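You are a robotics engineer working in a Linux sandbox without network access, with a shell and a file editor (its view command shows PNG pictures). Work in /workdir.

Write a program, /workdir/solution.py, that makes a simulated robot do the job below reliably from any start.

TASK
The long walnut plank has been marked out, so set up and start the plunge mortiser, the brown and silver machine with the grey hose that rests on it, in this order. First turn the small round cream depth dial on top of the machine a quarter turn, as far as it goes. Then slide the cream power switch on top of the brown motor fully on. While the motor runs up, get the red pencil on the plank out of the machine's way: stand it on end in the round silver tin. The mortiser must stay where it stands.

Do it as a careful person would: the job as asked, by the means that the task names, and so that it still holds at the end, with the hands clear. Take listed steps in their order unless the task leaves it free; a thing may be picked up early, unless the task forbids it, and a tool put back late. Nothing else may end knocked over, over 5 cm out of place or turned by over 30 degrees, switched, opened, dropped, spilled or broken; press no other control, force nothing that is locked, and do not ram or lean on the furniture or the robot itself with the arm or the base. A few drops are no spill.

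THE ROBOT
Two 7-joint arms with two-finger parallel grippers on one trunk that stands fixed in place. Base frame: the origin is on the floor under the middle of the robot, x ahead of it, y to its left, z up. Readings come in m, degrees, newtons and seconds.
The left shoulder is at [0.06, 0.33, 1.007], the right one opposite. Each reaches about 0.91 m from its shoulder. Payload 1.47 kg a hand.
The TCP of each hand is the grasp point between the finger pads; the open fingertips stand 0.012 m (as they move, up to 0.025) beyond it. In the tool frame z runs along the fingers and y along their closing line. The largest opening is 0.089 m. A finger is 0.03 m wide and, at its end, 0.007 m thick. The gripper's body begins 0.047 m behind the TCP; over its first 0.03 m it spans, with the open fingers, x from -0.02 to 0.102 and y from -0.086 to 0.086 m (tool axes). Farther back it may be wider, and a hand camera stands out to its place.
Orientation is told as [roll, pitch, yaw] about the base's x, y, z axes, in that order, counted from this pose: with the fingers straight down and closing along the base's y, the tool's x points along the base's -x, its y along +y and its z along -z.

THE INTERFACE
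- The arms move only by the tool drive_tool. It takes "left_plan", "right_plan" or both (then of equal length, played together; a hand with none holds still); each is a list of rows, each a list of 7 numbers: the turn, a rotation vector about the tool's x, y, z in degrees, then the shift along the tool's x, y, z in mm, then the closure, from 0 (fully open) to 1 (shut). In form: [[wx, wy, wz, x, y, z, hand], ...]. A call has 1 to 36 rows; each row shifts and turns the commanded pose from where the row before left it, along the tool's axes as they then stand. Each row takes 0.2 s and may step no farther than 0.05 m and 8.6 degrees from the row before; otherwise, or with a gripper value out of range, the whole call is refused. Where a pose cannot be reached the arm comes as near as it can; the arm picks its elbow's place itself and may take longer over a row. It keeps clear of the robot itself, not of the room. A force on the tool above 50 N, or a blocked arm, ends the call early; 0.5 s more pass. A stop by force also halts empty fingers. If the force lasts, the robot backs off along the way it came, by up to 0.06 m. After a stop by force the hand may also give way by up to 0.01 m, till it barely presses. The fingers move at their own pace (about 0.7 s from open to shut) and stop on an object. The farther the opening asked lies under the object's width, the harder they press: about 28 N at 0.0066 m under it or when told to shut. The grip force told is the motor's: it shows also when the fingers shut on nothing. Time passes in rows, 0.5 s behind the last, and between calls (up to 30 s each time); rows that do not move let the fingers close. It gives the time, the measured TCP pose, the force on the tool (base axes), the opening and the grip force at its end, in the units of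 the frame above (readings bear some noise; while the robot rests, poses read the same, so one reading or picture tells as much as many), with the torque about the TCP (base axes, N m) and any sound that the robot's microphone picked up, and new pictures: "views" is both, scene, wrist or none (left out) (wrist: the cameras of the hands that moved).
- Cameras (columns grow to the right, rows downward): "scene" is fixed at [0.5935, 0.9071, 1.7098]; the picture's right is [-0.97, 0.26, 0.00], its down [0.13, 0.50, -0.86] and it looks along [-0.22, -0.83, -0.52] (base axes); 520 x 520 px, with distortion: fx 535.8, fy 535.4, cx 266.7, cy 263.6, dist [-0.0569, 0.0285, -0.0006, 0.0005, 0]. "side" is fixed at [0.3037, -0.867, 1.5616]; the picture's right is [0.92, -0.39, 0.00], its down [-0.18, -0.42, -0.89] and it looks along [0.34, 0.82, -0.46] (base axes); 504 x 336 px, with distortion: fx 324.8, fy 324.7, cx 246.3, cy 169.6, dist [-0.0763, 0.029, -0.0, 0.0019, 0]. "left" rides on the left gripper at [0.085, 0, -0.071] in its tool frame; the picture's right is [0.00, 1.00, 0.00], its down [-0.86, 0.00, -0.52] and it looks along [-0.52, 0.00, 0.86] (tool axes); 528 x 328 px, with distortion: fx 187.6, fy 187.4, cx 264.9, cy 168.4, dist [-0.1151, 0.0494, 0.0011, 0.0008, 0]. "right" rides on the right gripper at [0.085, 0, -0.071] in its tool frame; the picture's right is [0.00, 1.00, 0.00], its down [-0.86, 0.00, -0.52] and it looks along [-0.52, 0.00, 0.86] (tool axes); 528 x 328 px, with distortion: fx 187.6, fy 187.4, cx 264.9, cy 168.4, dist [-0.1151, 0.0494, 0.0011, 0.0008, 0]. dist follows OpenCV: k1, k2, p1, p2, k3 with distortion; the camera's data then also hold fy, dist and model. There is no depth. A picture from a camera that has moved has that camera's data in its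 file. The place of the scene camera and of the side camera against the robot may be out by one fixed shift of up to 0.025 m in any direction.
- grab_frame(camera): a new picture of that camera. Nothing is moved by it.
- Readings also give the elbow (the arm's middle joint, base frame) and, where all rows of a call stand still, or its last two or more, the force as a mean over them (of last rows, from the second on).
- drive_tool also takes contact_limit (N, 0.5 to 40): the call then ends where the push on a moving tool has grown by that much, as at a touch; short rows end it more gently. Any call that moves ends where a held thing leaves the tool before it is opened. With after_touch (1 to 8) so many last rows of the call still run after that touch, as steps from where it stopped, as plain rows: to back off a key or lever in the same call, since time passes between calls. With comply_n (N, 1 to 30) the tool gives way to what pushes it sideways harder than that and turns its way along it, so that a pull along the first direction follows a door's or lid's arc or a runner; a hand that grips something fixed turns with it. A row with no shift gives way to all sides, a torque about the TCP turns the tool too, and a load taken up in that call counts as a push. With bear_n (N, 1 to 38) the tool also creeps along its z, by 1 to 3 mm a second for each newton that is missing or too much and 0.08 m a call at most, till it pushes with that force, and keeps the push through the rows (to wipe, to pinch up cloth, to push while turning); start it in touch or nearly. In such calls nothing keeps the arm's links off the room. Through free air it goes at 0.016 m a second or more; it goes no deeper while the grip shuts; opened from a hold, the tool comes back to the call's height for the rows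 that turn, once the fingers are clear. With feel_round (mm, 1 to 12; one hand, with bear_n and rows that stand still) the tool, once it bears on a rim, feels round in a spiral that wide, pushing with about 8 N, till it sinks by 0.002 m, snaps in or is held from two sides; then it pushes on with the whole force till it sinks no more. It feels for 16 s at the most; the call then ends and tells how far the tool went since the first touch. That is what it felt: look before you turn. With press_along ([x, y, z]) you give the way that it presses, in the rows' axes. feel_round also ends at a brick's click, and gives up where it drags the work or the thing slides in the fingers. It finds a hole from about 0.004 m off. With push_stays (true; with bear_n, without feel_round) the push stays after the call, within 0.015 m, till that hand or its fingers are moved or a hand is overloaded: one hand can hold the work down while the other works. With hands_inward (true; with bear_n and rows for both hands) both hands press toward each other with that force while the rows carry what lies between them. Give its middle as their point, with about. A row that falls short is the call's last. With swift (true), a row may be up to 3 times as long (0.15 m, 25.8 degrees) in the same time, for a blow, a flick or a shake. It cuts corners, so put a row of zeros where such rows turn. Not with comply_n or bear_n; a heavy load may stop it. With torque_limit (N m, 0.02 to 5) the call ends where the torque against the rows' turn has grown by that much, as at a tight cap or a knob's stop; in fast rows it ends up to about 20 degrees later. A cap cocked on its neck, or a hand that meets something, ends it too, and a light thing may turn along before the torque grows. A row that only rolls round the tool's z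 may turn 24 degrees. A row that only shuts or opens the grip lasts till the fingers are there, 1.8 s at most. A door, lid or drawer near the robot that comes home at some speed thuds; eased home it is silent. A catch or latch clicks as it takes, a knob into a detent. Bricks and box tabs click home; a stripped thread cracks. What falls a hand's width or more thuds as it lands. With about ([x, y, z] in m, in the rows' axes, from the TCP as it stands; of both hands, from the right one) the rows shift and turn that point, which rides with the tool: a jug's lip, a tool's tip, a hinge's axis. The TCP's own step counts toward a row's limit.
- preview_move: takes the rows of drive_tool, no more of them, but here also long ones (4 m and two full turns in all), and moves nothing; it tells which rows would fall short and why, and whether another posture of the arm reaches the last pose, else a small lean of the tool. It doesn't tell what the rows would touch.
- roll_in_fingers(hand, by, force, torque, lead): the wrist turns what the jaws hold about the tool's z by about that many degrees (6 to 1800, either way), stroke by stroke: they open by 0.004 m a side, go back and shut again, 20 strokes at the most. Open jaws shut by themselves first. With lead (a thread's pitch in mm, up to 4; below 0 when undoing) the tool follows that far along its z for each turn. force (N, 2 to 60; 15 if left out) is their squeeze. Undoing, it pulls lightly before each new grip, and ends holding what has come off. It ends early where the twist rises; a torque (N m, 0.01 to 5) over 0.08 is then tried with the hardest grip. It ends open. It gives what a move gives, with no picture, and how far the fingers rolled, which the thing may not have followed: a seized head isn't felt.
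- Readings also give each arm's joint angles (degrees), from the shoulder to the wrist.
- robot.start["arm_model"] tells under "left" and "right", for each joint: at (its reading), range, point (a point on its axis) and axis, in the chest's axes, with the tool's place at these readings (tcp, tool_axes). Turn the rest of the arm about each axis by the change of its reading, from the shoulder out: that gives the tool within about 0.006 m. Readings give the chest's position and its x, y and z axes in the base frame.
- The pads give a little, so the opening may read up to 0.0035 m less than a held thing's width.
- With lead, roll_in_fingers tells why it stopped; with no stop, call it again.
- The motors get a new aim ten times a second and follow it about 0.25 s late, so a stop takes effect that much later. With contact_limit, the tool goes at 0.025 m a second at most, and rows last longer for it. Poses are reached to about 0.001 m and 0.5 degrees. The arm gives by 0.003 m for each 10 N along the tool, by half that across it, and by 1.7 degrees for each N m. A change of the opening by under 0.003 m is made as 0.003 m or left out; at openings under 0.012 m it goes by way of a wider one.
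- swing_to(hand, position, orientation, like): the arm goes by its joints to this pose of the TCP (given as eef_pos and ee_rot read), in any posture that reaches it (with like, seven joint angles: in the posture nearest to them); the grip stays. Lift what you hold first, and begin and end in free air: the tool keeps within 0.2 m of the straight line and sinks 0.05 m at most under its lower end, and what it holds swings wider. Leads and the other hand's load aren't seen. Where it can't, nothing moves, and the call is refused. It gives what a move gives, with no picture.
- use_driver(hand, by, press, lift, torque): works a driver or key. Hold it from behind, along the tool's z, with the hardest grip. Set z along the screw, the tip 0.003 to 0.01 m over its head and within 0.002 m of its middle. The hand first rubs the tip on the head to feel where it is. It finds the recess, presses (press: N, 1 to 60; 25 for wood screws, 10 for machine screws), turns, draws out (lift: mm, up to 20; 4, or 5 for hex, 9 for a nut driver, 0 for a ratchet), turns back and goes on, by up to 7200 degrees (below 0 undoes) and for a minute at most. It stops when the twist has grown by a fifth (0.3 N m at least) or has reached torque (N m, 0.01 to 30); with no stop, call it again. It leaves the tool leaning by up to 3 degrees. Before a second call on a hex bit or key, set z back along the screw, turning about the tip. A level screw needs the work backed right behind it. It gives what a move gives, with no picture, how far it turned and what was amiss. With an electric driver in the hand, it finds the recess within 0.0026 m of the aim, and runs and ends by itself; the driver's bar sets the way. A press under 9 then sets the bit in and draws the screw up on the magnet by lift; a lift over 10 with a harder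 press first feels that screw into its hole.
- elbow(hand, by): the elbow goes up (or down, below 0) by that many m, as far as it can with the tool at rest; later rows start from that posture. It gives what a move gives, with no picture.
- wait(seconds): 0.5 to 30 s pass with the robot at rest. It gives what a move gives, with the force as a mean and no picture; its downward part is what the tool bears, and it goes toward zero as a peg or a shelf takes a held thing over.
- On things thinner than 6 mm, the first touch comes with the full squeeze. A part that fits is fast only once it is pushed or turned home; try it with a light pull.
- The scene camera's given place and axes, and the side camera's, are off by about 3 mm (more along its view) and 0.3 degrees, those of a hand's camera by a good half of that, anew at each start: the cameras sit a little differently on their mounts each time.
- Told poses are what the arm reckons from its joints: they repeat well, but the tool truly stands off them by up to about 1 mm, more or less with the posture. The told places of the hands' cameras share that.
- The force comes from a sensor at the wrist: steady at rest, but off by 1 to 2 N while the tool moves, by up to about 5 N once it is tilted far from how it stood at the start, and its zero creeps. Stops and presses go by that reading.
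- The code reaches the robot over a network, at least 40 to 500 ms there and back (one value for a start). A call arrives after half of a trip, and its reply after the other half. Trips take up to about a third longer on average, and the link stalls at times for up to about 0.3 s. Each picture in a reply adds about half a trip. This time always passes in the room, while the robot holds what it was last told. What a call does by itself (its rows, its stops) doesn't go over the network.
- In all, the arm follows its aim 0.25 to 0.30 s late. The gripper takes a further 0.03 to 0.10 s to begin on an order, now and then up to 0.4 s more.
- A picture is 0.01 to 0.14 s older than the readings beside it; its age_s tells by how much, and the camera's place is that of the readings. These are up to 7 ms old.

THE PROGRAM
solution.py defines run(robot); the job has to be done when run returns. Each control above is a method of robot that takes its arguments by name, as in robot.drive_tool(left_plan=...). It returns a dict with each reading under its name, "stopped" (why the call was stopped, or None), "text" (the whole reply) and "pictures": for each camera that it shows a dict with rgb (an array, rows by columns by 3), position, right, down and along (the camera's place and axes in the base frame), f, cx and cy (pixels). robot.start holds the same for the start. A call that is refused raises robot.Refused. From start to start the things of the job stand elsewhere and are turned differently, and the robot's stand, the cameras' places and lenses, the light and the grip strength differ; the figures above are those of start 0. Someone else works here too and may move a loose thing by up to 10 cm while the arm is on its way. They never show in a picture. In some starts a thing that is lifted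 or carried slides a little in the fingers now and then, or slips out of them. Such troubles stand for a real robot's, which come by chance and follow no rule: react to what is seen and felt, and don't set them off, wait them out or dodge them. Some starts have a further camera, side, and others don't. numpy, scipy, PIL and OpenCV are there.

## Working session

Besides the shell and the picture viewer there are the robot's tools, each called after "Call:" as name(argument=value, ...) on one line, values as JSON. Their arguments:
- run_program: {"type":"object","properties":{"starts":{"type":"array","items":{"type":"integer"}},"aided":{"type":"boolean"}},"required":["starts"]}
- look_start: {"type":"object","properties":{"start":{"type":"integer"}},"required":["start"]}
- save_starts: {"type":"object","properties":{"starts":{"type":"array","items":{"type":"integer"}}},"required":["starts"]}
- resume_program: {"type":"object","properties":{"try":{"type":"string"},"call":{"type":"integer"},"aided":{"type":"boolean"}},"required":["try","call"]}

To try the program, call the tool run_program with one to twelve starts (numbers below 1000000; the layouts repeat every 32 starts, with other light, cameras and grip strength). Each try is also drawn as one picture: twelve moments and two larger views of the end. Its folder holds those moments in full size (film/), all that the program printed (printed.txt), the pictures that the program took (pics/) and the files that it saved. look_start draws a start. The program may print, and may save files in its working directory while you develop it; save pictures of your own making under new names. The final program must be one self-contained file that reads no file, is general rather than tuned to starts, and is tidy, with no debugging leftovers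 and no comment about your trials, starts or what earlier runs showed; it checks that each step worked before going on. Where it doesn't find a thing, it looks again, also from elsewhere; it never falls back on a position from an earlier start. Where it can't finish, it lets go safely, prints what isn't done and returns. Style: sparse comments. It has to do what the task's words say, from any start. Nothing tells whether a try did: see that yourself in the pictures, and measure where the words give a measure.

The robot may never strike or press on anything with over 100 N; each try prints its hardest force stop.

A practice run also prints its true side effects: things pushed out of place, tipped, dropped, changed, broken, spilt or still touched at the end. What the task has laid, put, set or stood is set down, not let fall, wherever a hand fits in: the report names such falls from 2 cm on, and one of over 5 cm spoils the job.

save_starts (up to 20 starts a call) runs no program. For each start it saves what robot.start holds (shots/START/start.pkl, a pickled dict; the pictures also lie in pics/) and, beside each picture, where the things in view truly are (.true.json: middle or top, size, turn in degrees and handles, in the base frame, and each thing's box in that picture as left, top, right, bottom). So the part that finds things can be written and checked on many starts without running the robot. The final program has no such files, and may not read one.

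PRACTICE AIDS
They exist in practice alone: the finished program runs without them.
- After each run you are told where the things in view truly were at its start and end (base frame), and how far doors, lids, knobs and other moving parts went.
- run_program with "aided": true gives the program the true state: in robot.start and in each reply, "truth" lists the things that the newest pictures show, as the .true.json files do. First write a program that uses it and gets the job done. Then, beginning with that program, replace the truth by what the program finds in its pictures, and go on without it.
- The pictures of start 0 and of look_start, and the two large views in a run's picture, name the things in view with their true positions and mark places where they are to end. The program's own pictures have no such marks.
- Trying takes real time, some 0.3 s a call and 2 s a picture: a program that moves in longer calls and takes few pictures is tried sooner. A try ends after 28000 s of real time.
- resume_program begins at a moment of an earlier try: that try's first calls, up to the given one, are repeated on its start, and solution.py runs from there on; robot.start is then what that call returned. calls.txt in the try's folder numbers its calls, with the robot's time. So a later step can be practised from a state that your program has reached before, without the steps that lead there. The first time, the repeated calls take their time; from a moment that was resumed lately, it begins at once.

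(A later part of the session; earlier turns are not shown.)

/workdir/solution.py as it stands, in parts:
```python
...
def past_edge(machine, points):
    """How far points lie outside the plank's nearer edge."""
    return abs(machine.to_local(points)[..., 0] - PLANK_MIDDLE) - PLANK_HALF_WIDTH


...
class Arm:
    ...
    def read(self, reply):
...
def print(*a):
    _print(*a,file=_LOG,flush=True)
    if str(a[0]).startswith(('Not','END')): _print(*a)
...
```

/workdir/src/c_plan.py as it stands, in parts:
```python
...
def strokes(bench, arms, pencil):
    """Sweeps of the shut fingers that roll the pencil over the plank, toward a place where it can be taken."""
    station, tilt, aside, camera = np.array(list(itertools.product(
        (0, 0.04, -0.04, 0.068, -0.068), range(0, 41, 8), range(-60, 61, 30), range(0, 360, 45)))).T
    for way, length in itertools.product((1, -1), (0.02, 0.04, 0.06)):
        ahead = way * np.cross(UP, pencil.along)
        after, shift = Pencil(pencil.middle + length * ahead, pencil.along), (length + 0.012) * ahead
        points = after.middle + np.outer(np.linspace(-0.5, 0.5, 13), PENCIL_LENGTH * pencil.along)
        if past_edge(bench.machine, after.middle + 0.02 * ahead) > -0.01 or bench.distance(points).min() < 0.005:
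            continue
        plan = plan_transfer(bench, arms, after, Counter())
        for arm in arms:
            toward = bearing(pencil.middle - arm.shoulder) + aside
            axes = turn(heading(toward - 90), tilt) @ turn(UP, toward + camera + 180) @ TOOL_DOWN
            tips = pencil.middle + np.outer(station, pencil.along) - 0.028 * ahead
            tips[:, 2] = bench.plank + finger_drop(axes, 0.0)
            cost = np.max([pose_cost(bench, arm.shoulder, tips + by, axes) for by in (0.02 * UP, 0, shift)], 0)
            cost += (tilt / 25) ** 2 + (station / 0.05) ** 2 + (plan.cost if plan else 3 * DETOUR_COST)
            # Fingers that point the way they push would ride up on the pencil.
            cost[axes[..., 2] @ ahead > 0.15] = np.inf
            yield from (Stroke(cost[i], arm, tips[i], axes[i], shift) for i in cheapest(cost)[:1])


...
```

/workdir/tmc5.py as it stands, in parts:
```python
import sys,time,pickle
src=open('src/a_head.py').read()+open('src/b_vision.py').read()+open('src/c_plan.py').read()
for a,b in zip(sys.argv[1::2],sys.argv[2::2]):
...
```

```bash
cd /workdir && cat src/e_job.py
```

```text
# ---------------------------------------------------------------- the job

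class Job:
    def __init__(self, robot):
        self.robot = robot
        self.arms = [Arm(robot, "left"), Arm(robot, "right")]
        self.arm = self.bench = self.held = None
        self.fresh_grips = 0
        self.bar_at_start = self.slider_off = None

    def use(self, arm):
        """Make this the working arm, in a sound posture and with the other one out of its way."""
        if self.arm and (self.arm is not arm or arm.wound_up()):
            self.arm.withdraw(self.bench)
        for each in self.arms:
            each.unfold()
        self.arm = arm
        return arm

    def nearest(self, point):
        return min(self.arms, key=lambda arm: np.linalg.norm(point - arm.shoulder))

    # The mortiser

    def mortiser_guesses(self):
        for camera in ("scene", "side"):
            if camera in self.robot.start["pictures"]:
                yield from find_mortiser(View(self.robot.start["pictures"][camera]))
        for spot in ((0.62, 0.2), (0.62, -0.15), (0.5, -0.5), (0.5, 0.55)):
            point = np.array([*spot, SEARCH_HEIGHT])
            arm = self.use(self.nearest(point))
            self.bench = Bench(Frame(point, 0.0))
            yield from find_mortiser(arm.look_down(self.bench, point, 0.32, bearing(point - arm.shoulder)))

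    def locate_mortiser(self):
        for guess in self.mortiser_guesses():
            # The dial is turned best by an arm that reaches along the machine.
            arm = self.use(min(self.arms, key=lambda a: np.linalg.norm(guess.origin - a.shoulder)
                               + 0.0005 * abs(wrap(bearing(guess.origin - a.shoulder) - guess.yaw))))
            self.bench = Bench(guess)
            closer = find_mortiser(arm.look_down(self.bench, guess.origin, 0.25, guess.yaw))
            if closer and self.measure_mortiser(closer[0]):
                return
        raise Failed("the mortiser was not found")

    def measure_mortiser(self, machine):
        """Pictures with the hand rolled three ways give the controls' place and the camera's own offset."""
        arm, sightings = self.arm, []
        self.bench = Bench(machine)
        middle = machine.to_base([-0.015, 0, 0])
        for roll in (-45, 45, 0):
            view = arm.look_down(self.bench, middle, 0.17, bearing(middle - arm.shoulder) + roll)
            controls = find_controls(view, machine)
            if controls:
                sightings.append((arm.measured[1], controls))
        if len(sightings) < 2:
            return False
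        self.bench.machine = fit_mortiser(sightings, machine.origin[2])[0]
        height = self.feel_height()
        if height is None:
            return False
        self.bench.machine, offset, self.slider_off = fit_mortiser(sightings, height)
        arm.camera_offset = arm.camera_offset + offset
        self.bar_at_start = self.bench.machine.yaw + wrap(sightings[-1][1].bar_yaw - self.bench.machine.yaw, 180)
        return True

    def feel_height(self):
        """The height of the dial's bar, by a touch with shut fingers; or None."""
        arm, machine = self.arm, self.bench.machine
        axes = self.fork_axes(machine.origin, machine.yaw)
        self.come_down(machine.origin, axes, 0.0, 0.018)
        felt = arm.touch(-0.045 * UP)
        height = arm.tip[2] - 0.014 * abs(axes[2, 0]) - 0.004 * abs(axes[2, 1])
        self.lift_fork()
        return height if felt else None

    def read_controls(self):
        """How far the dial is turned (degrees) and the switch is slid (m)."""
        machine = self.bench.machine
        for height, roll in ((0.17, 0), (0.2, 30), (0.2, -30)):
            view = self.arm.look_down(self.bench, machine.to_base([-0.015, 0, 0]), height, machine.yaw + roll)
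            controls = find_controls(view, machine)
            if controls:
                switch = view.on_level(controls.switch, machine.origin[2] - SWITCH_BELOW_BAR)
                return (45 + wrap(controls.bar_yaw - machine.yaw - 45, 180),
                        self.slider_off - (controls.dial - switch) @ heading(machine.yaw))
        raise Failed("the mortiser's controls are not in sight")

    def fork_axes(self, point, yaw):
        return within_reach(self.arm.shoulder, point + 0.008 * UP, tool_axes(yaw))

    def come_down(self, point, axes, opening, above):
        arm = self.arm
        arm.travel(self.bench, point + 0.03 * UP, axes)
        arm.grip(opening)
        arm.follow([(point + above * UP, within_reach(arm.shoulder, point + above * UP, axes))], step=0.008)

    def lower_fork(self, point, axes, opening, floor):
        """Bring the fingers down astride a bar until they feel what it stands on; tells whether they did."""
        arm = self.arm
        self.come_down(point, axes, opening, 0.003 + finger_drop(axes, opening))
        felt = arm.touch((floor - 0.008 - arm.tip[2]) * UP)
        depth = arm.tip[2]
        arm.follow([(np.array([*point[:2], depth + 0.0012]), axes)])
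        return felt and depth < floor + 0.006

    def lift_fork(self):
        arm = self.arm
        tip = arm.tip + 0.02 * UP
        arm.follow([(tip, within_reach(arm.shoulder, tip, arm.axes))], step=0.005, rest=0)

    def turn_dial(self):
        arm, machine = self.arm, self.bench.machine
        turned = self.bar_at_start - machine.yaw
        for opening in (0.014, 0.015, 0.013):
            axes = self.fork_axes(machine.origin, machine.yaw + turned)
            floor = machine.origin[2] - BAR_HEIGHT + 0.015 * np.linalg.norm(axes[:2, 2])
            at_stop = self.lower_fork(machine.origin, axes, opening, floor) and self.twist_to_stop(turned)
            self.lift_fork()
            turned, _ = self.read_controls()
            if turned > (86 if at_stop else 88.5):
                return
        raise Failed(f"the dial stands at {turned:.0f} degrees")

    def twist_to_stop(self, turned):
        """Roll the fingers on until the dial clicks home or resists; tells whether it did."""
        arm, tip, axes = self.arm, self.arm.tip, self.arm.axes
        force, torque, arm.clicked = arm.force, arm.torque, False

        def roll_to(angle):
            pose = tip, axes @ turn(UP, turned - angle)
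            return arm.follow([pose], angle=4.0, contact_limit=7.0, torque_limit=0.3)

        for angle in [a for a in (45, 80, 85, *np.arange(88, 121, 2)) if a > turned]:
            home = arm.clicked
            stopped = roll_to(angle)
            resists = np.linalg.norm((arm.force - force)[:2]) > 3.2 or torque[2] - arm.torque[2] > 0.045
            if angle > 85 and (home or resists) or stopped:
                break
        roll_to(angle - 8)
        return angle > 85 and (arm.clicked or resists)

    def slide_switch(self):
        arm, machine, slid = self.arm, self.bench.machine, 0.0
        forward = heading(machine.yaw)
        for opening in (0.016, 0.018, 0.016):
            ridge = machine.to_base([slid + RIDGE_AHEAD - SWITCH_BEHIND_DIAL, 0, -0.003])
            yaw = machine.yaw + 90 * np.sign(wrap(bearing(ridge - arm.shoulder) - machine.yaw))
            axes = self.fork_axes(ridge + (SWITCH_TRAVEL - slid) * forward, yaw)
            floor = machine.origin[2] - PLATE_BELOW_BAR + finger_drop(axes, opening)
            at_stop = self.lower_fork(ridge, axes, opening, floor) and self.push_to_stop(forward, SWITCH_TRAVEL - slid)
            self.lift_fork()
            turned, slid = self.read_controls()
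            if turned < 86:
                raise Failed("the dial has turned back")
            if slid > SWITCH_TRAVEL - (0.002 if at_stop else 0.0007):
                return
        raise Failed(f"the switch is slid by {1000 * slid:.0f} mm only")

    def push_to_stop(self, forward, distance):
        """Push on until the switch clicks home or resists; tells whether it did."""
        arm, tip, force, arm.clicked = self.arm, self.arm.tip, self.arm.force, False
        for reach in np.arange(distance, distance + 0.0105, 0.001):
            home = arm.clicked
            stopped = arm.follow([(tip + reach * forward, arm.axes)], step=0.001, contact_limit=7.0)
            resists = (force - arm.force) @ forward > 4.0
            if home or resists or stopped:
                break
        arm.shift(-0.004 * forward, step=0.001, rest=0)
        return arm.clicked or resists

    # The pencil

    def look_at_plank(self, point, height):
        machine = self.bench.machine
        spot = point - 0.035 * heading(machine.yaw)
        spot[2] = self.bench.plank
        return self.arm.look_down(self.bench, spot, height, machine.yaw)

    def survey(self):
        """Look along the plank from one place after another; gives the pencil and notes the tin."""
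        machine, pencil, tin = self.bench.machine, None, None
        for aside, y in itertools.product((0.0, -0.09), (-0.36, -0.52, -0.22, -0.68, 0.25)):
            spot = machine.to_base([PLANK_MIDDLE + aside, y, 0])
            self.use(self.nearest(spot))
            views = [self.look_at_plank(spot, 0.40)]
            glimpse = None if pencil else find_pencil(views[0], machine)
            if glimpse:
                views.append(self.look_at_plank(glimpse.middle, 0.31))
                pencil = confirm_pencil(views[1], glimpse, 0.04)
            for view in views:
                tin = find_tin(view, machine) if tin is None else tin
            if pencil and tin is not None:
                self.bench.tin = tin
                return pencil
        raise Failed(f"the {'tin' if pencil else 'pencil'} was not found")

    def stow_pencil(self):
        failures = Counter()
        for _ in range(20):
            pencil = self.survey()
            plan = plan_transfer(self.bench, self.arms, pencil, failures)
            if plan is None:
                self.nudge(pencil)
                continue
            self.use(plan.arm)
            idle = self.nearest(self.bench.tin)
            if idle is not plan.arm:
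                idle.travel(self.bench, *idle.rest_pose(aside=70.0))
            try:
                ready = self.pick(pencil, plan.grasp) and plan.direct and self.bring_to_tin()
                released = ready and self.lower_into_tin()
            except Failed:
                released = False
            slipped = self.held and not self.arm.holds_pencil()
            failures[plan.arm.side, plan.grasp.kind] += 0.3 if slipped else 1.0
            self.put_down()
            if released and self.stands():
                return
        raise Failed("the pencil did not stay in the hand or the tin")

    def nudge(self, pencil):
        """Roll a pencil that cannot be taken where it lies."""
        stroke = min(strokes(self.bench, self.arms, pencil), key=lambda s: s.cost, default=None)
        if stroke is None:
            raise Failed("the pencil lies out of reach")
        arm = self.use(stroke.arm)
        arm.grip(0.0)
        arm.travel(self.bench, stroke.tip + 0.02 * UP, stroke.axes)
        arm.follow([(stroke.tip + 0.012 * UP, stroke.axes)], step=0.005, contact_limit=6.0)
        felt = arm.touch(-0.016 * UP, 2.5)
        if arm.tip[2] < stroke.tip[2] + 0.003:
            arm.shift((0.001 if felt else 0.0045) * UP)
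            arm.shift(stroke.shift, step=0.003, contact_limit=3.5)
        arm.shift(0.02 * UP, step=0.01)

    def pick(self, pencil, grasp):
        """Take the pencil; tells whether it is in the hand."""
        arm = self.arm
        arm.grip(PICK_OPENING)
        arm.travel(self.bench, grasp.tip + 0.04 * UP, grasp.axes)
        seen = confirm_pencil(arm.picture(), pencil, 0.02)
        if seen is None:
            return False
        across = np.cross(UP, seen.along)
        tip = grasp.tip + across * (across @ (seen.middle - grasp.tip))
        arm.follow([(tip + 0.03 * UP, grasp.axes), (tip + 0.014 * UP, grasp.axes)], step=0.005, contact_limit=6.0)
        if arm.tip[2] < tip[2] + 0.016:
            arm.touch(-0.022 * UP, 2.5)
        sunk = tip[2] - arm.measured[0][2]
        if sunk < -0.006 or confirm_pencil(arm.picture(), seen, 0.03) is None:
            arm.shift(0.02 * UP)
            return False
        self.pinch()
        if arm.holds_pencil():
            self.held = replace(grasp, hold=Hold(grasp.hold.end + sunk * grasp.axes[2], grasp.hold.along))
            arm.shift(0.015 * UP, step=0.005)
        return arm.holds_pencil()

    def pinch(self):
        """Shut the fingers by stages, so that a slanted pair can follow the wood down as it closes."""
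        arm = self.arm
        base = arm.tip - (finger_drop(arm.axes, arm.opening) + 0.0006) * UP
        for opening in (0.024, 0.018, 0.013, 0.0):
            arm.opening = opening
            arm.follow([(base + finger_drop(arm.axes, max(opening - 0.005, 0.008)) * UP, arm.axes)], rest=1)
        arm.follow([], rest=2)

    def bring_to_tin(self):
        """Carry the pencil low to the tin and make sure of both; tells whether they are ready."""
        arm, bench, hold = self.arm, self.bench, self.held.hold
        for _ in range(3):
            way_in = insertion(bench, arm.shoulder, hold)
            stop = beside_tin(bench, arm.shoulder, (arm.tip, arm.axes), way_in, hold)
            arm.travel(bench, stop, way_in.axes, hold)
            if not arm.holds_pencil():
                return False
            view = arm.picture()
            score, tin = fit_tin(view, bench.tin, 0.01)
            if score > 0.4:
                bench.tin = tin
                return self.correct_hold(view)
            tin = find_tin(view, bench.machine)
            if tin is None:
                return False
            bench.tin = tin
        return False

    def correct_hold(self, view):
        """Allow for a slide in the fingers; False where the pencil is better taken afresh."""
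        swing = find_swing(view, *self.arm.measured, self.held.hold)
        if (swing is None or abs(swing) > 6) and self.fresh_grips < 2:
            self.fresh_grips += 1
            return False
        if swing and abs(swing) > 4:
            self.held.hold = self.held.hold.swung(swing)
        return True

    def lower_into_tin(self):
        """Tells whether the pencil has left the hand; if it swings or meets the rim, it is kept."""
        arm, hold = self.arm, self.held.hold
        way_in = insertion(self.bench, arm.shoulder, hold)
        if np.isinf(way_in.cost):
            return False
        above = way_in.tip - 0.11 * way_in.down
        arm.travel(self.bench, above, way_in.axes, hold, land=True)
        if arm.holds_pencil() and abs(find_swing(arm.picture(), *arm.measured, hold) or 0.0) > 6:
            return False
        if arm.holds_pencil() and not arm.touch(0.09 * way_in.down, 3.0, 0.005):
            arm.touch(0.04 * way_in.down, 2.5)
        if arm.holds_pencil() and (way_in.tip - arm.tip) @ way_in.down > 0.04:
            arm.follow([(above, way_in.axes)], step=0.01)
            return False
        arm.grip(0.024)
        self.held = None
        back = arm.tip - 0.08 * arm.axes[:, 2]
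        arm.follow([(back, arm.axes), (back + 0.04 * UP, arm.axes)], step=0.01)
        return True

    def put_down(self):
        """Lay the pencil on the plank if it is still in the hand."""
        arm, held, self.held = self.arm, self.held, None
        if held and arm.holds_pencil():
            pose = resting_pose(self.bench, self.arms, arm.shoulder, held) or (held.tip, held.axes)
            arm.travel(self.bench, pose[0] + 0.015 * UP, pose[1], held.hold, land=True)
            if arm.holds_pencil():
                arm.touch(-0.025 * UP, 2.5)
        if arm.opening == 0:
            arm.grip(0.02)
            arm.shift(0.02 * UP, step=0.01)

    def stands(self):
        self.use(self.nearest(self.bench.tin))
        views = []
        for aside in ((0, 0.13), (0, -0.13), (-0.1, 0), (0.06, 0.06)):
            spot = self.bench.tin + turn(UP, self.bench.machine.yaw)[:, :2] @ aside
            views.append(self.look_at_plank(spot, 0.40))
            if len(views) > 1 and standing_score(views, self.bench.tin) > 0.1:
                return True
        return False

    def finish(self):
        """Empty hands, clear of everything."""
        if self.arm:
            self.put_down()
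            self.arm.withdraw(self.bench)


def run(robot):
    job = Job(robot)
    steps = [("turning the depth dial", job.turn_dial),
             ("sliding the power switch on", job.slide_switch),
             ("standing the pencil in the tin", job.stow_pencil)]
    try:
        job.locate_mortiser()
        while steps:
            steps[0][1]()
            steps.pop(0)
    except (Failed, robot.Refused) as error:
        print(f"Not done: {', '.join(name for name, _ in steps)} ({error}).")
    try:
        job.finish()
    except (Failed, robot.Refused) as error:
        print(f"Not done: drawing the hands back ({error}).")
```

```bash
cd /workdir && python - <<'E'
import re
p='src/c_plan.py'
s=open(p).read()
old='''    """Sweeps of the shut fingers that roll the pencil over the plank, toward a place where it can be taken."""
'''
new=old+'''    if past_edge(bench.machine, pencil.middle) > 0:
        return
'''
assert s.count(old)==1
s=s.replace(old,new)
open(p,'w').write(s)
E
grep -n "FORCE_NUDGE *=\|FAKE *=\|FORCE_LEFT *=\|RESUME *=" hooks.py
sed -i 's/^FORCE_NUDGE *=.*/FORCE_NUDGE = 0/' hooks.py
./build.sh && awk 'length>120' solution.py | wc -l; python -m pyflakes solution.py 2>&1 | head; wc -l solution.py; cat ev.sh; cat pl.sh; cat tmc5.py; for d in runs/036*; do echo $d; grep -h STROKE $d/log.txt 2>/dev/null | cut -c1-200; done
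```

```text
95:FAKE=False
122:FORCE_LEFT=False
142:FORCE_NUDGE=3
148:RESUME=False
0
python3.13: No module named pyflakes
1256 solution.py
#!/bin/bash
for d in runs/$1_start*; do echo "== ${d#runs/}"; ./pl.sh ${d#runs/} 200 | grep -E 'pick|plan_tr|survey|tin again|lower_into|standing_sc|left t|Not d|DROP|END|find_swing|FAKE| elbow|fell|short' | awk '/plan_transfer/{if(!s)next} {s=/survey/} !/survey/' | tr '\n' ';' | sed -E 's/np\.(float64|True_)//g; s/plan_transfer/plan/g; s/ +/ /g; s/\. / /g; s/\.\]/]/g; s/#[^;]*left t[^;]*/LOST/g; s/#[^;]* elbow[^;]*/ELBOW/g; s/standing_score/st/g; s/lower_into_tin/low/g; s/ -> /:/g; s/.side.,|.swivel.,//g; s/(tin again [0-9.]*)[^;]*/\1/g'; echo; done
#!/bin/bash
# pencil part of a log, short
sed -n '/push_to_stop/,$p' runs/$1/log.txt | grep -v -E 'scores|find_controls|read_controls|confirm_pencil' | sed -e 's/stopped in row/STOP/; s/ hand): the force on the tool changed.*//' | cut -c1-${2:-150}
import sys,time,pickle
src=open('src/a_head.py').read()+open('src/b_vision.py').read()+open('src/c_plan.py').read()
for a,b in zip(sys.argv[1::2],sys.argv[2::2]):
    assert a in src,a
    src=src.replace(a,b)
exec(src)
from types import SimpleNamespace as N
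from multiprocessing import Pool
arms=[N(side='left',shoulder=np.array([.06,.33,1.007])),N(side='right',shoulder=np.array([.06,-.33,1.007]))]
jobs,R=pickle.load(open('mc3.pkl','rb'));jobs=[j for j,r in zip(jobs,R) if np.isinf(r[0])]
def f(j):
    s,n,o,y,tin,q,al=j;b=Bench(Frame(o,y),tin);p=Pencil(q,al);out=[]
    for k in range(4):
        if plan_transfer(b,arms,p,Counter()): return (s,n,q[2]<.93,True,out)
        st=min(strokes(b,arms,p),key=lambda s:s.cost,default=None)
        if st is None: break
        p=Pencil(p.middle+st.shift*(1-.012/np.linalg.norm(st.shift)),p.along);out.append((round(st.cost),round(np.degrees(np.arccos(-st.axes[2,2])))))
    return (s,n,q[2]<.93,False,out)
R=Pool(2).map(f,jobs)
print('plank',sum(r[3] for r in R if not r[2]),'of',sum(not r[2] for r in R),'low',sum(r[3] for r in R if r[2]),'of',sum(r[2] for r in R))
print(' '.join(f"{r[0]}/{r[1]}{'L' if r[2] else ''}{'' if r[3] else '!'}{r[4]}".replace(' ','') for r in R))
runs/036_start14
   STROKE 2.2 right tilt 24 station -0.04 shift [-0.048  0.02   0.   ] from [ 0.793 -0.11   0.955] 67 to [ 0.756 -0.094  0.955] 67
   STROKE 1.0 right tilt 24 station 0.0 shift [-0.029  0.014  0.   ] from [ 0.781 -0.106  0.955] 64 to [ 0.763 -0.097  0.955] 64
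   STROKE 1.7 right tilt 24 station 0.0 shift [ 0.03  -0.011 -0.   ] from [ 0.763 -0.098  0.955] 69 to [ 0.782 -0.105  0.955] 69
runs/036_start20
   STROKE 2.7 right tilt 16 station -0.04 shift [-0.027  0.044  0.   ] from [ 0.779 -0.08   0.955] 31 to [ 0.758 -0.046  0.955] 31
   STROKE 2.6 right tilt 24 station 0.0 shift [-0.009  0.051  0.   ] from [ 0.768 -0.054  0.955] 10 to [ 0.761 -0.014  0.955] 10
   STROKE 1.8 right tilt 24 station 0.0 shift [-0.003  0.072  0.   ] from [ 0.763 -0.025  0.955] 3 to [0.761 0.035 0.955] 3
runs/036_start27
   STROKE 3.5 left tilt 40 station 0.0 shift [-0.067  0.027  0.   ] from [0.819 0.04  0.954] 68 to [0.764 0.063 0.954] 68
   STROKE 3.5 right tilt 32 station -0.04 shift [ 0.03  -0.012 -0.   ] from [0.759 0.064 0.954] 68 to [0.777 0.056 0.954] 68
   STROKE 5.5 right tilt 32 station -0.04 shift [ 0.049 -0.017 -0.   ] from [0.766 0.061 0.954] 71 to [0.804 0.048 0.954] 71
runs/036_start3
   STROKE 1.7 right tilt 24 station -0.0 shift [-0.03  0.01  0.  ] from [ 0.763 -0.072  0.955] 71 to [ 0.744 -0.066  0.955] 71
   STROKE 2.0 left tilt 40 station 0.0 shift [-0.05   0.015  0.   ] from [ 0.756 -0.071  0.955] 74 to [ 0.718 -0.06   0.955] 74
   STROKE 1.2 right tilt 16 station -0.0 shift [ 0.031 -0.009 -0.   ] from [ 0.73  -0.063  0.955] 73 to [ 0.749 -0.069  0.955] 73
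runs/036_start30
   STROKE 3.2 left tilt 16 station 0.04 shift [-0.018 -0.049  0.   ] from [0.735 0.025 0.954] 160 to [ 0.722 -0.013  0.954] 160
   STROKE 2.5 right tilt 16 station 0.068 shift [ 0.009  0.031 -0.   ] from [ 0.73  -0.017  0.954] 164 to [0.735 0.002 0.954] 164
   STROKE 5.1 right tilt 16 station 0.068 shift [ 0.014  0.029 -0.   ] from [ 0.734 -0.005  0.954] 155 to [0.742 0.013 0.954] 155
runs/036_start5
   STROKE 2.5 right tilt 24 station -0.04 shift [ 0.05  -0.051 -0.   ] from [0.745 0.051 0.954] 44 to [0.787 0.008 0.954] 44
   STROKE 1.8 right tilt 32 station -0.04 shift [-0.068  0.023  0.   ] from [0.772 0.035 0.954] 71 to [0.715 0.055 0.954] 71
   STROKE 2.4 right tilt 24 station -0.0 shift [ 0.024 -0.021 -0.   ] from [0.735 0.055 0.954] 49 to [0.75  0.042 0.954] 49
```

```bash
cd /workdir && python - <<'E'
import ast,re,collections
src=open('solution.py').read()
t=ast.parse(src)
defs=set()
for n in ast.walk(t):
    if isinstance(n,(ast.FunctionDef,ast.ClassDef)): defs.add(n.name)
    if isinstance(n,ast.Name) and isinstance(n.ctx,ast.Store): defs.add(n.id)
    if isinstance(n,ast.Attribute) and isinstance(n.ctx,ast.Store): defs.add(n.attr)
    if isinstance(n,(ast.Import,ast.ImportFrom)):
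        for a in n.names: defs.add(a.asname or a.name)
used=collections.Counter()
for n in ast.walk(t):
    if isinstance(n,ast.Name) and isinstance(n.ctx,ast.Load): used[n.id]+=1
    if isinstance(n,ast.Attribute) and isinstance(n.ctx,ast.Load): used[n.attr]+=1
print([d for d in defs if not used[d]])
# per function unused locals
for f in ast.walk(t):
    if isinstance(f,ast.FunctionDef):
        st={n.id for n in ast.walk(f) if isinstance(n,ast.Name) and isinstance(n.ctx,ast.Store)}|{a.arg for a in f.args.args}
        ld={n.id for n in ast.walk(f) if isinstance(n,ast.Name) and isinstance(n.ctx,ast.Load)}
        u=st-ld-{'_','self'}
        if u: print(f.name,u)
E
cp solution.py solution_v4_clean.py; rm -rf src_v4; cp -r src src_v4; grep -c "FORCE_\|open(" solution.py
```

```text
['_', '__init__', 'run']
turn_dial {'arm'}
0
```

Call:
run_program(starts=[200,201,202,203,204,205,206,207,208,209,210,211])

```text
start 200: the program ran to its end; ended at 196 s after 82 calls; force stops 0; side effects: none; picture: runs/037_start200/film.png
truly, at the start (base frame, m): depth stop dial middle [0.68, 0.185, 1.067], turned to 0.0 degrees (shut 0.0, open 90.0); mortiser power switch middle [0.634, 0.185, 1.065], slid to 0.0 (shut 0.0, open 0.014); pencil middle [0.705, -0.111, 0.953], turned 11.0 degrees; brush pot top [0.788, -0.298, 0.953], turned 115.0 degrees; steel machine stand middle [-0.302, 1.579, 0.925], turned 0.0 degrees; mortiser grip middle [0.589, 0.185, 1.012], slid to -0.0 (shut 0.0, open 0.044)
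truly, at the end (base frame, m): depth stop dial middle [0.68, 0.185, 1.067], turned to 90.0 degrees (shut 0.0, open 90.0); mortiser power switch middle [0.648, 0.185, 1.065], slid to 0.014 (shut 0.0, open 0.014); pencil middle [0.805, -0.298, 1.03], turned 178.0 degrees; brush pot top [0.788, -0.298, 0.953], turned 115.0 degrees; steel machine stand middle [-0.302, 1.579, 0.925], turned 0.0 degrees; mortiser grip middle [0.589, 0.185, 1.012], slid to -0.0 (shut 0.0, open 0.044); mortiser cord middle [0.552, 0.416, 0.902]; dust hose middle [0.799, 0.462, 1.496]
truly, parts that move: depth stop dial turns from 0 (shut) to 90 (open) degrees: 0 at the start, 0 to 90 on the way, 90 at the end; mortiser power switch slides from 0 (shut) to 14 (open) mm: 0 at the start, 0 to 14 on the way, 14 at the end; mortiser grip slides from 0 (shut) to 44 (open) mm: -0 at the start, -0 to -0 on the way, -0 at the end; fence lock lever turns from 0 (shut) to 70 (open) degrees: 0 at the start, 0 to 0 on the way, 0 at the end; mortiser fence turns from 0 (shut) to 45 (open) degrees: -0 at the start, -0 to -0 on the way, -0 at the end; small clamp trigger turns from 0 (shut) to 13 (open) degrees: -0 at the start, -0 to -0 on the way, -0 at the end; small clamp jaw slides from -30 (shut) to 90 (open) mm: -0 at the start, -0 to -0 on the way, -0 at the end

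start 201: the program ran to its end; ended at 335 s after 148 calls; force stops 0; side effects: none; picture: runs/037_start201/film.png
truly, at the start (base frame, m): depth stop dial middle [0.68, 0.135, 1.067], turned to 0.0 degrees (shut 0.0, open 90.0); mortiser power switch middle [0.634, 0.135, 1.065], slid to 0.0 (shut 0.0, open 0.014); pencil middle [0.764, -0.059, 0.953], turned 12.0 degrees; brush pot top [0.7, -0.449, 0.953], turned 130.0 degrees; steel machine stand middle [-0.302, 1.529, 0.925], turned 0.0 degrees; mortiser grip middle [0.589, 0.135, 1.012], slid to -0.0 (shut 0.0, open 0.044)
truly, at the end (base frame, m): depth stop dial middle [0.68, 0.135, 1.067], turned to 90.0 degrees (shut 0.0, open 90.0); mortiser power switch middle [0.648, 0.135, 1.065], slid to 0.014 (shut 0.0, open 0.014); pencil middle [0.684, -0.441, 1.031], turned 163.0 degrees; brush pot top [0.7, -0.449, 0.953], turned 130.0 degrees; steel machine stand middle [-0.302, 1.529, 0.925], turned 0.0 degrees; dust hose middle [0.799, 0.412, 1.496]; mortiser cord middle [0.552, 0.366, 0.902]; brush tin middle [0.7, -0.449, 0.994], turned 130.0 degrees
truly, parts that move: depth stop dial turns from 0 (shut) to 90 (open) degrees: 0 at the start, 0 to 90 on the way, 90 at the end; mortiser power switch slides from 0 (shut) to 14 (open) mm: 0 at the start, 0 to 14 on the way, 14 at the end; mortiser grip slides from 0 (shut) to 44 (open) mm: -0 at the start, -0 to -0 on the way, -0 at the end; fence lock lever turns from 0 (shut) to 70 (open) degrees: 0 at the start, 0 to 0 on the way, 0 at the end; mortiser fence turns from 0 (shut) to 45 (open) degrees: -0 at the start, -0 to -0 on the way, -0 at the end; small clamp trigger turns from 0 (shut) to 13 (open) degrees: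 -0 at the start, -0 to -0 on the way, -0 at the end; small clamp jaw slides from -30 (shut) to 90 (open) mm: -0 at the start, -0 to -0 on the way, -0 at the end

start 202: the program ran to its end; ended at 190 s after 81 calls; force stops 0; side effects: none; picture: runs/037_start202/film.png
truly, at the start (base frame, m): depth stop dial middle [0.753, -0.138, 1.067], turned to 0.0 degrees (shut 0.0, open 90.0); mortiser power switch middle [0.721, -0.105, 1.065], slid to 0.0 (shut 0.0, open 0.014); pencil middle [0.407, -0.512, 0.953], turned 140.0 degrees; brush pot top [0.379, -0.667, 0.953], turned 127.0 degrees; steel machine stand middle [1.044, 1.543, 0.925], turned -45.0 degrees
truly, at the end (base frame, m): depth stop dial middle [0.753, -0.138, 1.067], turned to 90.0 degrees (shut 0.0, open 90.0); mortiser power switch middle [0.731, -0.115, 1.065], slid to 0.014 (shut 0.0, open 0.014); pencil middle [0.395, -0.67, 1.03], turned 169.0 degrees; brush pot top [0.379, -0.667, 0.953], turned 127.0 degrees; steel machine stand middle [1.044, 1.543, 0.925], turned -45.0 degrees; brush tin middle [0.379, -0.667, 0.994], turned 127.0 degrees
truly, parts that move: depth stop dial turns from 0 (shut) to 90 (open) degrees: 0 at the start, 0 to 90 on the way, 90 at the end; mortiser power switch slides from 0 (shut) to 14 (open) mm: 0 at the start, 0 to 14 on the way, 14 at the end; fence lock lever turns from 0 (shut) to 70 (open) degrees: 0 at the start, 0 to 0 on the way, 0 at the end; mortiser grip slides from 0 (shut) to 44 (open) mm: -0 at the start, -0 to -0 on the way, -0 at the end; mortiser fence turns from 0 (shut) to 45 (open) degrees: -0 at the start, -0 to -0 on the way, -0 at the end; small clamp trigger turns from 0 (shut) to 13 (open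) degrees: -0 at the start, -0 to -0 on the way, -0 at the end; small clamp jaw slides from -30 (shut) to 90 (open) mm: -0 at the start, -0 to -0 on the way, -0 at the end

start 203: the program ran to its end; ended at 181 s after 79 calls; force stops 0; side effects: none; picture: runs/037_start203/film.png
truly, at the start (base frame, m): depth stop dial middle [0.73, 0.135, 1.067], turned to 0.0 degrees (shut 0.0, open 90.0); mortiser power switch middle [0.684, 0.135, 1.065], slid to 0.0 (shut 0.0, open 0.014); pencil middle [0.773, -0.3, 0.953], turned -148.0 degrees; brush pot top [0.838, -0.15, 0.953], turned -177.0 degrees; steel machine stand middle [-0.252, 1.529, 0.925], turned 0.0 degrees
truly, at the end (base frame, m): depth stop dial middle [0.73, 0.135, 1.067], turned to 89.8 degrees (shut 0.0, open 90.0); mortiser power switch middle [0.698, 0.135, 1.065], slid to 0.014 (shut 0.0, open 0.014); pencil middle [0.819, -0.139, 1.037], turned 154.0 degrees; brush pot top [0.838, -0.15, 0.953], turned -177.0 degrees; steel machine stand middle [-0.252, 1.529, 0.925], turned 0.0 degrees
truly, parts that move: depth stop dial turns from 0 (shut) to 90 (open) degrees: 0 at the start, 0 to 89.9 on the way, 89.8 at the end; mortiser power switch slides from 0 (shut) to 14 (open) mm: 0 at the start, 0 to 14 on the way, 14 at the end; mortiser grip slides from 0 (shut) to 44 (open) mm: -0 at the start, -0 to -0 on the way, -0 at the end; fence lock lever turns from 0 (shut) to 70 (open) degrees: 0 at the start, 0 to 0 on the way, 0 at the end; mortiser fence turns from 0 (shut) to 45 (open) degrees: -0 at the start, -0 to -0 on the way, -0 at the end; small clamp jaw slides from -30 (shut) to 90 (open) mm: -0 at the start, -0 to -0 on the way, -0 at the end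; small clamp release slides from 0 (shut) to 4 (open) mm: -0 at the start, -0 to -0 on the way, -0 at the end; small clamp trigger turns from 0 (shut) to 13 (open) degrees: -0 at the start, -0 to -0 on the way, -0 at the end

start 204: the program ran to its end; ended at 204 s after 87 calls; force stops 0; side effects: none; picture: runs/037_start204/film.png
truly, at the start (base frame, m): depth stop dial middle [0.63, 0.135, 1.067], turned to 0.0 degrees (shut 0.0, open 90.0); mortiser power switch middle [0.584, 0.135, 1.065], slid to 0.0 (shut 0.0, open 0.014); pencil middle [0.652, -0.245, 0.953], turned 7.0 degrees; brush pot top [0.73, -0.14, 0.953], turned -27.0 degrees; steel machine stand middle [-0.352, 1.529, 0.925], turned 0.0 degrees; mortiser grip middle [0.539, 0.135, 1.012], slid to -0.0 (shut 0.0, open 0.044)
truly, at the end (base frame, m): depth stop dial middle [0.63, 0.135, 1.067], turned to 90.0 degrees (shut 0.0, open 90.0); mortiser power switch middle [0.598, 0.135, 1.065], slid to 0.014 (shut 0.0, open 0.014); pencil middle [0.741, -0.153, 1.03], turned 118.0 degrees; brush pot top [0.73, -0.14, 0.953], turned -28.0 degrees; steel machine stand middle [-0.352, 1.529, 0.925], turned 0.0 degrees; dust hose middle [0.749, 0.412, 1.496]; mortiser cord middle [0.502, 0.366, 0.902]; mortiser grip middle [0.539, 0.135, 1.012], slid to -0.0 (shut 0.0, open 0.044); mortiser plug middle [0.77, 0.448, 1.56], turned 0.0 degrees
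truly, parts that move: depth stop dial turns from 0 (shut) to 90 (open) degrees: 0 at the start, 0 to 90 on the way, 90 at the end; mortiser power switch slides from 0 (shut) to 14 (open) mm: 0 at the start, 0 to 14 on the way, 14 at the end; mortiser grip slides from 0 (shut) to 44 (open) mm: -0 at the start, -0 to -0 on the way, -0 at the end; fence lock lever turns from 0 (shut) to 70 (open) degrees: 0 at the start, 0 to 0 on the way, 0 at the end; mortiser fence turns from 0 (shut) to 45 (open) degrees: -0 at the start, -0 to -0 on the way, -0 at the end; small clamp jaw slides from -30 (shut) to 90 (open) mm: -0 at the start, -0 to -0 on the way, -0 at the end; small clamp release slides from 0 (shut) to 4 (open) mm: -0 at the start, -0 to -0 on the way, -0 at the end

start 205: the program ran to its end; ended at 200 s after 82 calls; force stops 0; side effects: none; picture: runs/037_start205/film.png
truly, at the start (base frame, m): depth stop dial middle [0.68, 0.135, 1.067], turned to 0.0 degrees (shut 0.0, open 90.0); mortiser power switch middle [0.634, 0.135, 1.065], slid to 0.0 (shut 0.0, open 0.014); pencil middle [0.744, -0.221, 0.953], turned -55.0 degrees; brush pot top [0.669, -0.417, 0.953], turned 172.0 degrees; steel machine stand middle [-0.302, 1.529, 0.925], turned 0.0 degrees
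truly, at the end (base frame, m): depth stop dial middle [0.68, 0.135, 1.067], turned to 90.0 degrees (shut 0.0, open 90.0); mortiser power switch middle [0.648, 0.135, 1.065], slid to 0.014 (shut 0.0, open 0.014); pencil middle [0.66, -0.403, 1.029], turned -54.0 degrees; brush pot top [0.669, -0.417, 0.953], turned 172.0 degrees; steel machine stand middle [-0.302, 1.529, 0.925], turned 0.0 degrees; brush tin middle [0.669, -0.417, 0.994], turned 172.0 degrees; dust hose middle [0.799, 0.412, 1.496]; mortiser cord middle [0.552, 0.366, 0.902]
truly, parts that move: depth stop dial turns from 0 (shut) to 90 (open) degrees: 0 at the start, 0 to 90 on the way, 90 at the end; mortiser power switch slides from 0 (shut) to 14 (open) mm: 0 at the start, 0 to 14 on the way, 14 at the end; mortiser grip slides from 0 (shut) to 44 (open) mm: -0 at the start, -0 to -0 on the way, -0 at the end; fence lock lever turns from 0 (shut) to 70 (open) degrees: 0 at the start, 0 to 0 on the way, 0 at the end; mortiser fence turns from 0 (shut) to 45 (open) degrees: -0 at the start, -0 to -0 on the way, -0 at the end; small clamp jaw slides from -30 (shut) to 90 (open) mm: -0 at the start, -0 to -0 on the way, -0 at the end

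start 206: the program ran to its end; ended at 202 s after 93 calls; force stops 0; side effects: none; picture: runs/037_start206/film.png
truly, at the start (base frame, m): depth stop dial middle [0.73, 0.185, 1.067], turned to 0.0 degrees (shut 0.0, open 90.0); mortiser power switch middle [0.684, 0.185, 1.065], slid to 0.0 (shut 0.0, open 0.014); pencil middle [0.791, -0.11, 0.953], turned 67.0 degrees; brush pot top [0.829, -0.49, 0.953], turned 14.0 degrees; steel machine stand middle [-0.252, 1.579, 0.925], turned 0.0 degrees
truly, at the end (base frame, m): depth stop dial middle [0.73, 0.185, 1.067], turned to 90.0 degrees (shut 0.0, open 90.0); mortiser power switch middle [0.698, 0.185, 1.065], slid to 0.014 (shut 0.0, open 0.014); pencil middle [0.812, -0.494, 1.029], turned 18.0 degrees; brush pot top [0.829, -0.49, 0.953], turned 14.0 degrees; steel machine stand middle [-0.252, 1.579, 0.925], turned 0.0 degrees; mortiser grip middle [0.639, 0.185, 1.012], slid to -0.0 (shut 0.0, open 0.044)
truly, parts that move: depth stop dial turns from 0 (shut) to 90 (open) degrees: 0 at the start, 0 to 90 on the way, 90 at the end; mortiser power switch slides from 0 (shut) to 14 (open) mm: 0 at the start, 0 to 14 on the way, 14 at the end; mortiser grip slides from 0 (shut) to 44 (open) mm: -0 at the start, -0 to -0 on the way, -0 at the end; fence lock lever turns from 0 (shut) to 70 (open) degrees: 0 at the start, 0 to 0 on the way, 0 at the end; mortiser fence turns from 0 (shut) to 45 (open) degrees: -0 at the start, -0 to -0 on the way, -0 at the end; small clamp jaw slides from -30 (shut) to 90 (open) mm: -0 at the start, -0 to -0 on the way, -0 at the end

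start 207: the program ran to its end; ended at 172 s after 80 calls; force stops 0; side effects: none; picture: runs/037_start207/film.png
truly, at the start (base frame, m): depth stop dial middle [0.68, 0.135, 1.067], turned to 0.0 degrees (shut 0.0, open 90.0); mortiser power switch middle [0.634, 0.135, 1.065], slid to 0.0 (shut 0.0, open 0.014); pencil middle [0.638, -0.191, 0.953], turned 85.0 degrees; brush pot top [0.757, -0.294, 0.953], turned -116.0 degrees; steel machine stand middle [-0.302, 1.529, 0.925], turned 0.0 degrees
truly, at the end (base frame, m): depth stop dial middle [0.68, 0.135, 1.067], turned to 90.0 degrees (shut 0.0, open 90.0); mortiser power switch middle [0.648, 0.135, 1.065], slid to 0.014 (shut 0.0, open 0.014); pencil middle [0.743, -0.304, 1.029], turned 32.0 degrees; brush pot top [0.757, -0.294, 0.953], turned -116.0 degrees; steel machine stand middle [-0.302, 1.529, 0.925], turned 0.0 degrees; dust hose middle [0.799, 0.412, 1.496]; mortiser cord middle [0.552, 0.366, 0.902]
truly, parts that move: depth stop dial turns from 0 (shut) to 90 (open) degrees: 0 at the start, 0 to 90 on the way, 90 at the end; mortiser power switch slides from 0 (shut) to 14 (open) mm: 0 at the start, 0 to 14 on the way, 14 at the end; mortiser grip slides from 0 (shut) to 44 (open) mm: -0 at the start, -0 to -0 on the way, -0 at the end; fence lock lever turns from 0 (shut) to 70 (open) degrees: 0 at the start, 0 to 0 on the way, 0 at the end; mortiser fence turns from 0 (shut) to 45 (open) degrees: -0 at the start, -0 to -0 on the way, -0 at the end; small clamp jaw slides from -30 (shut) to 90 (open) mm: -0 at the start, -0 to -0 on the way, -0 at the end

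start 208: the program ran to its end; ended at 185 s after 79 calls; force stops 0; side effects: none; picture: runs/037_start208/film.png
truly, at the start (base frame, m): depth stop dial middle [0.612, -0.279, 1.067], turned to 0.0 degrees (shut 0.0, open 90.0); mortiser power switch middle [0.579, -0.247, 1.065], slid to 0.0 (shut 0.0, open 0.014); pencil middle [0.395, -0.575, 0.953], turned -20.0 degrees; brush pot top [0.264, -0.698, 0.953], turned 47.0 degrees; steel machine stand middle [0.903, 1.401, 0.925], turned -45.0 degrees
truly, at the end (base frame, m): depth stop dial middle [0.612, -0.279, 1.067], turned to 90.0 degrees (shut 0.0, open 90.0); mortiser power switch middle [0.589, -0.257, 1.065], slid to 0.014 (shut 0.0, open 0.014); pencil middle [0.262, -0.7, 1.04], turned -11.0 degrees; brush pot top [0.264, -0.698, 0.953], turned 47.0 degrees; steel machine stand middle [0.903, 1.401, 0.925], turned -45.0 degrees; fence lock lever middle [0.603, -0.364, 1.024], turned to 0.0 degrees (shut 0.0, open 70.0); mortiser grip middle [0.548, -0.215, 1.012], slid to -0.0 (shut 0.0, open 0.044); plunge mortiser middle [0.595, -0.29, 1.02], turned -45.0 degrees; brush tin middle [0.264, -0.698, 0.994], turned 47.0 degrees; mortiser fence middle [0.744, -0.414, 1.021], turned to -0.0 degrees (shut 0.0, open 45.0)
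truly, parts that move: depth stop dial turns from 0 (shut) to 90 (open) degrees: 0 at the start, 0 to 90 on the way, 90 at the end; mortiser power switch slides from 0 (shut) to 14 (open) mm: 0 at the start, 0 to 14 on the way, 14 at the end; fence lock lever turns from 0 (shut) to 70 (open) degrees: 0 at the start, 0 to 0 on the way, 0 at the end; mortiser grip slides from 0 (shut) to 44 (open) mm: -0 at the start, -0 to -0 on the way, -0 at the end; mortiser fence turns from 0 (shut) to 45 (open) degrees: -0 at the start, -0 to -0 on the way, -0 at the end; small clamp trigger turns from 0 (shut) to 13 (open) degrees: -0 at the start, -0 to -0 on the way, -0 at the end; small clamp jaw slides from -30 (shut) to 90 (open) mm: -0 at the start, -0 to -0 on the way, -0 at the end; box lid turns from 0 (shut) to 150 (open) degrees: 6.3 at the start, 6.3 to 6.3 on the way, 6.3 at the end

start 209: the program ran to its end; ended at 178 s after 80 calls; force stops 0; side effects: none; picture: runs/037_start209/film.png
truly, at the start (base frame, m): depth stop dial middle [0.753, 0.004, 1.067], turned to 0.0 degrees (shut 0.0, open 90.0); mortiser power switch middle [0.721, 0.036, 1.065], slid to 0.0 (shut 0.0, open 0.014); pencil middle [0.649, -0.219, 0.953], turned 177.0 degrees; brush pot top [0.34, -0.498, 0.953], turned -164.0 degrees; steel machine stand middle [1.044, 1.684, 0.925], turned -45.0 degrees; brush tin middle [0.34, -0.498, 0.994], turned -164.0 degrees
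truly, at the end (base frame, m): depth stop dial middle [0.753, 0.004, 1.067], turned to 90.0 degrees (shut 0.0, open 90.0); mortiser power switch middle [0.73, 0.026, 1.065], slid to 0.014 (shut 0.0, open 0.014); pencil middle [0.357, -0.502, 1.03], turned -11.0 degrees; brush pot top [0.34, -0.498, 0.953], turned -164.0 degrees; steel machine stand middle [1.044, 1.684, 0.925], turned -45.0 degrees; brush tin middle [0.34, -0.498, 0.994], turned -164.0 degrees
truly, parts that move: depth stop dial turns from 0 (shut) to 90 (open) degrees: 0 at the start, 0 to 90 on the way, 90 at the end; mortiser power switch slides from 0 (shut) to 14 (open) mm: 0 at the start, 0 to 14 on the way, 14 at the end; mortiser grip slides from 0 (shut) to 44 (open) mm: -0 at the start, -0 to -0 on the way, -0 at the end; fence lock lever turns from 0 (shut) to 70 (open) degrees: 0 at the start, 0 to 0 on the way, 0 at the end; mortiser fence turns from 0 (shut) to 45 (open) degrees: -0 at the start, -0 to -0 on the way, -0 at the end; small clamp trigger turns from 0 (shut) to 13 (open) degrees: -0 at the start, -0 to -0 on the way, -0 at the end; small clamp jaw slides from -30 (shut) to 90 (open) mm: -0 at the start, -0 to -0 on the way, -0 at the end; box lid turns from 0 (shut) to 150 (open) degrees: -0 at the start, -0 to -0 on the way, -0 at the end

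start 210: the program ran to its end; ended at 191 s after 82 calls; force stops 0; side effects: none; picture: runs/037_start210/film.png
truly, at the start (base frame, m): depth stop dial middle [0.68, 0.185, 1.067], turned to 0.0 degrees (shut 0.0, open 90.0); mortiser power switch middle [0.634, 0.185, 1.065], slid to 0.0 (shut 0.0, open 0.014); pencil middle [0.75, 0.001, 0.953], turned -171.0 degrees; brush pot top [0.709, -0.362, 0.953], turned -7.0 degrees; steel machine stand middle [-0.302, 1.579, 0.925], turned 0.0 degrees; mortiser grip middle [0.589, 0.185, 1.012], slid to -0.0 (shut 0.0, open 0.044)
truly, at the end (base frame, m): depth stop dial middle [0.68, 0.185, 1.067], turned to 90.0 degrees (shut 0.0, open 90.0); mortiser power switch middle [0.648, 0.185, 1.065], slid to 0.014 (shut 0.0, open 0.014); pencil middle [0.696, -0.38, 1.036], turned -128.0 degrees; brush pot top [0.709, -0.362, 0.953], turned -7.0 degrees; steel machine stand middle [-0.302, 1.579, 0.925], turned 0.0 degrees; mortiser grip middle [0.589, 0.185, 1.012], slid to -0.0 (shut 0.0, open 0.044); mortiser cord middle [0.552, 0.416, 0.902]; dust hose middle [0.799, 0.462, 1.496]
truly, parts that move: depth stop dial turns from 0 (shut) to 90 (open) degrees: 0 at the start, 0 to 90 on the way, 90 at the end; mortiser power switch slides from 0 (shut) to 14 (open) mm: 0 at the start, 0 to 14 on the way, 14 at the end; mortiser grip slides from 0 (shut) to 44 (open) mm: -0 at the start, -0 to -0 on the way, -0 at the end; fence lock lever turns from 0 (shut) to 70 (open) degrees: 0 at the start, 0 to 0 on the way, 0 at the end; mortiser fence turns from 0 (shut) to 45 (open) degrees: -0 at the start, -0 to -0 on the way, -0 at the end; small clamp jaw slides from -30 (shut)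 to 90 (open) mm: -0 at the start, -0 to -0 on the way, -0 at the end

start 211: the program ran to its end; ended at 183 s after 82 calls; force stops 0; side effects: none; picture: runs/037_start211/film.png
truly, at the start (base frame, m): depth stop dial middle [0.63, 0.185, 1.067], turned to 0.0 degrees (shut 0.0, open 90.0); mortiser power switch middle [0.584, 0.185, 1.065], slid to 0.0 (shut 0.0, open 0.014); pencil middle [0.654, -0.192, 0.953], turned -148.0 degrees; brush pot top [0.698, -0.313, 0.953], turned -34.0 degrees; steel machine stand middle [-0.352, 1.579, 0.925], turned 0.0 degrees
truly, at the end (base frame, m): depth stop dial middle [0.63, 0.185, 1.067], turned to 90.0 degrees (shut 0.0, open 90.0); mortiser power switch middle [0.598, 0.185, 1.065], slid to 0.014 (shut 0.0, open 0.014); pencil middle [0.684, -0.303, 1.03], turned 147.0 degrees; brush pot top [0.698, -0.313, 0.953], turned -34.0 degrees; steel machine stand middle [-0.352, 1.579, 0.925], turned 0.0 degrees; dust hose middle [0.749, 0.461, 1.495]; mortiser grip middle [0.539, 0.185, 1.012], slid to -0.0 (shut 0.0, open 0.044); mortiser cord middle [0.502, 0.416, 0.902]
truly, parts that move: depth stop dial turns from 0 (shut) to 90 (open) degrees: 0 at the start, 0 to 90 on the way, 90 at the end; mortiser power switch slides from 0 (shut) to 14 (open) mm: 0 at the start, 0 to 14 on the way, 14 at the end; mortiser grip slides from 0 (shut) to 44 (open) mm: -0 at the start, -0 to -0 on the way, -0 at the end; fence lock lever turns from 0 (shut) to 70 (open) degrees: 0 at the start, 0 to 0 on the way, 0 at the end; mortiser fence turns from 0 (shut) to 45 (open) degrees: -0 at the start, -0 to -0 on the way, -0 at the end; small clamp jaw slides from -30 (shut) to 90 (open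) mm: -0 at the start, -0 to -0 on the way, -0 at the end; small clamp release slides from 0 (shut) to 4 (open) mm: -0 at the start, -0 to -0 on the way, -0 at the end; small clamp trigger turns from 0 (shut) to 13 (open) degrees: -0 at the start, -0 to -0 on the way, -0 at the end
```

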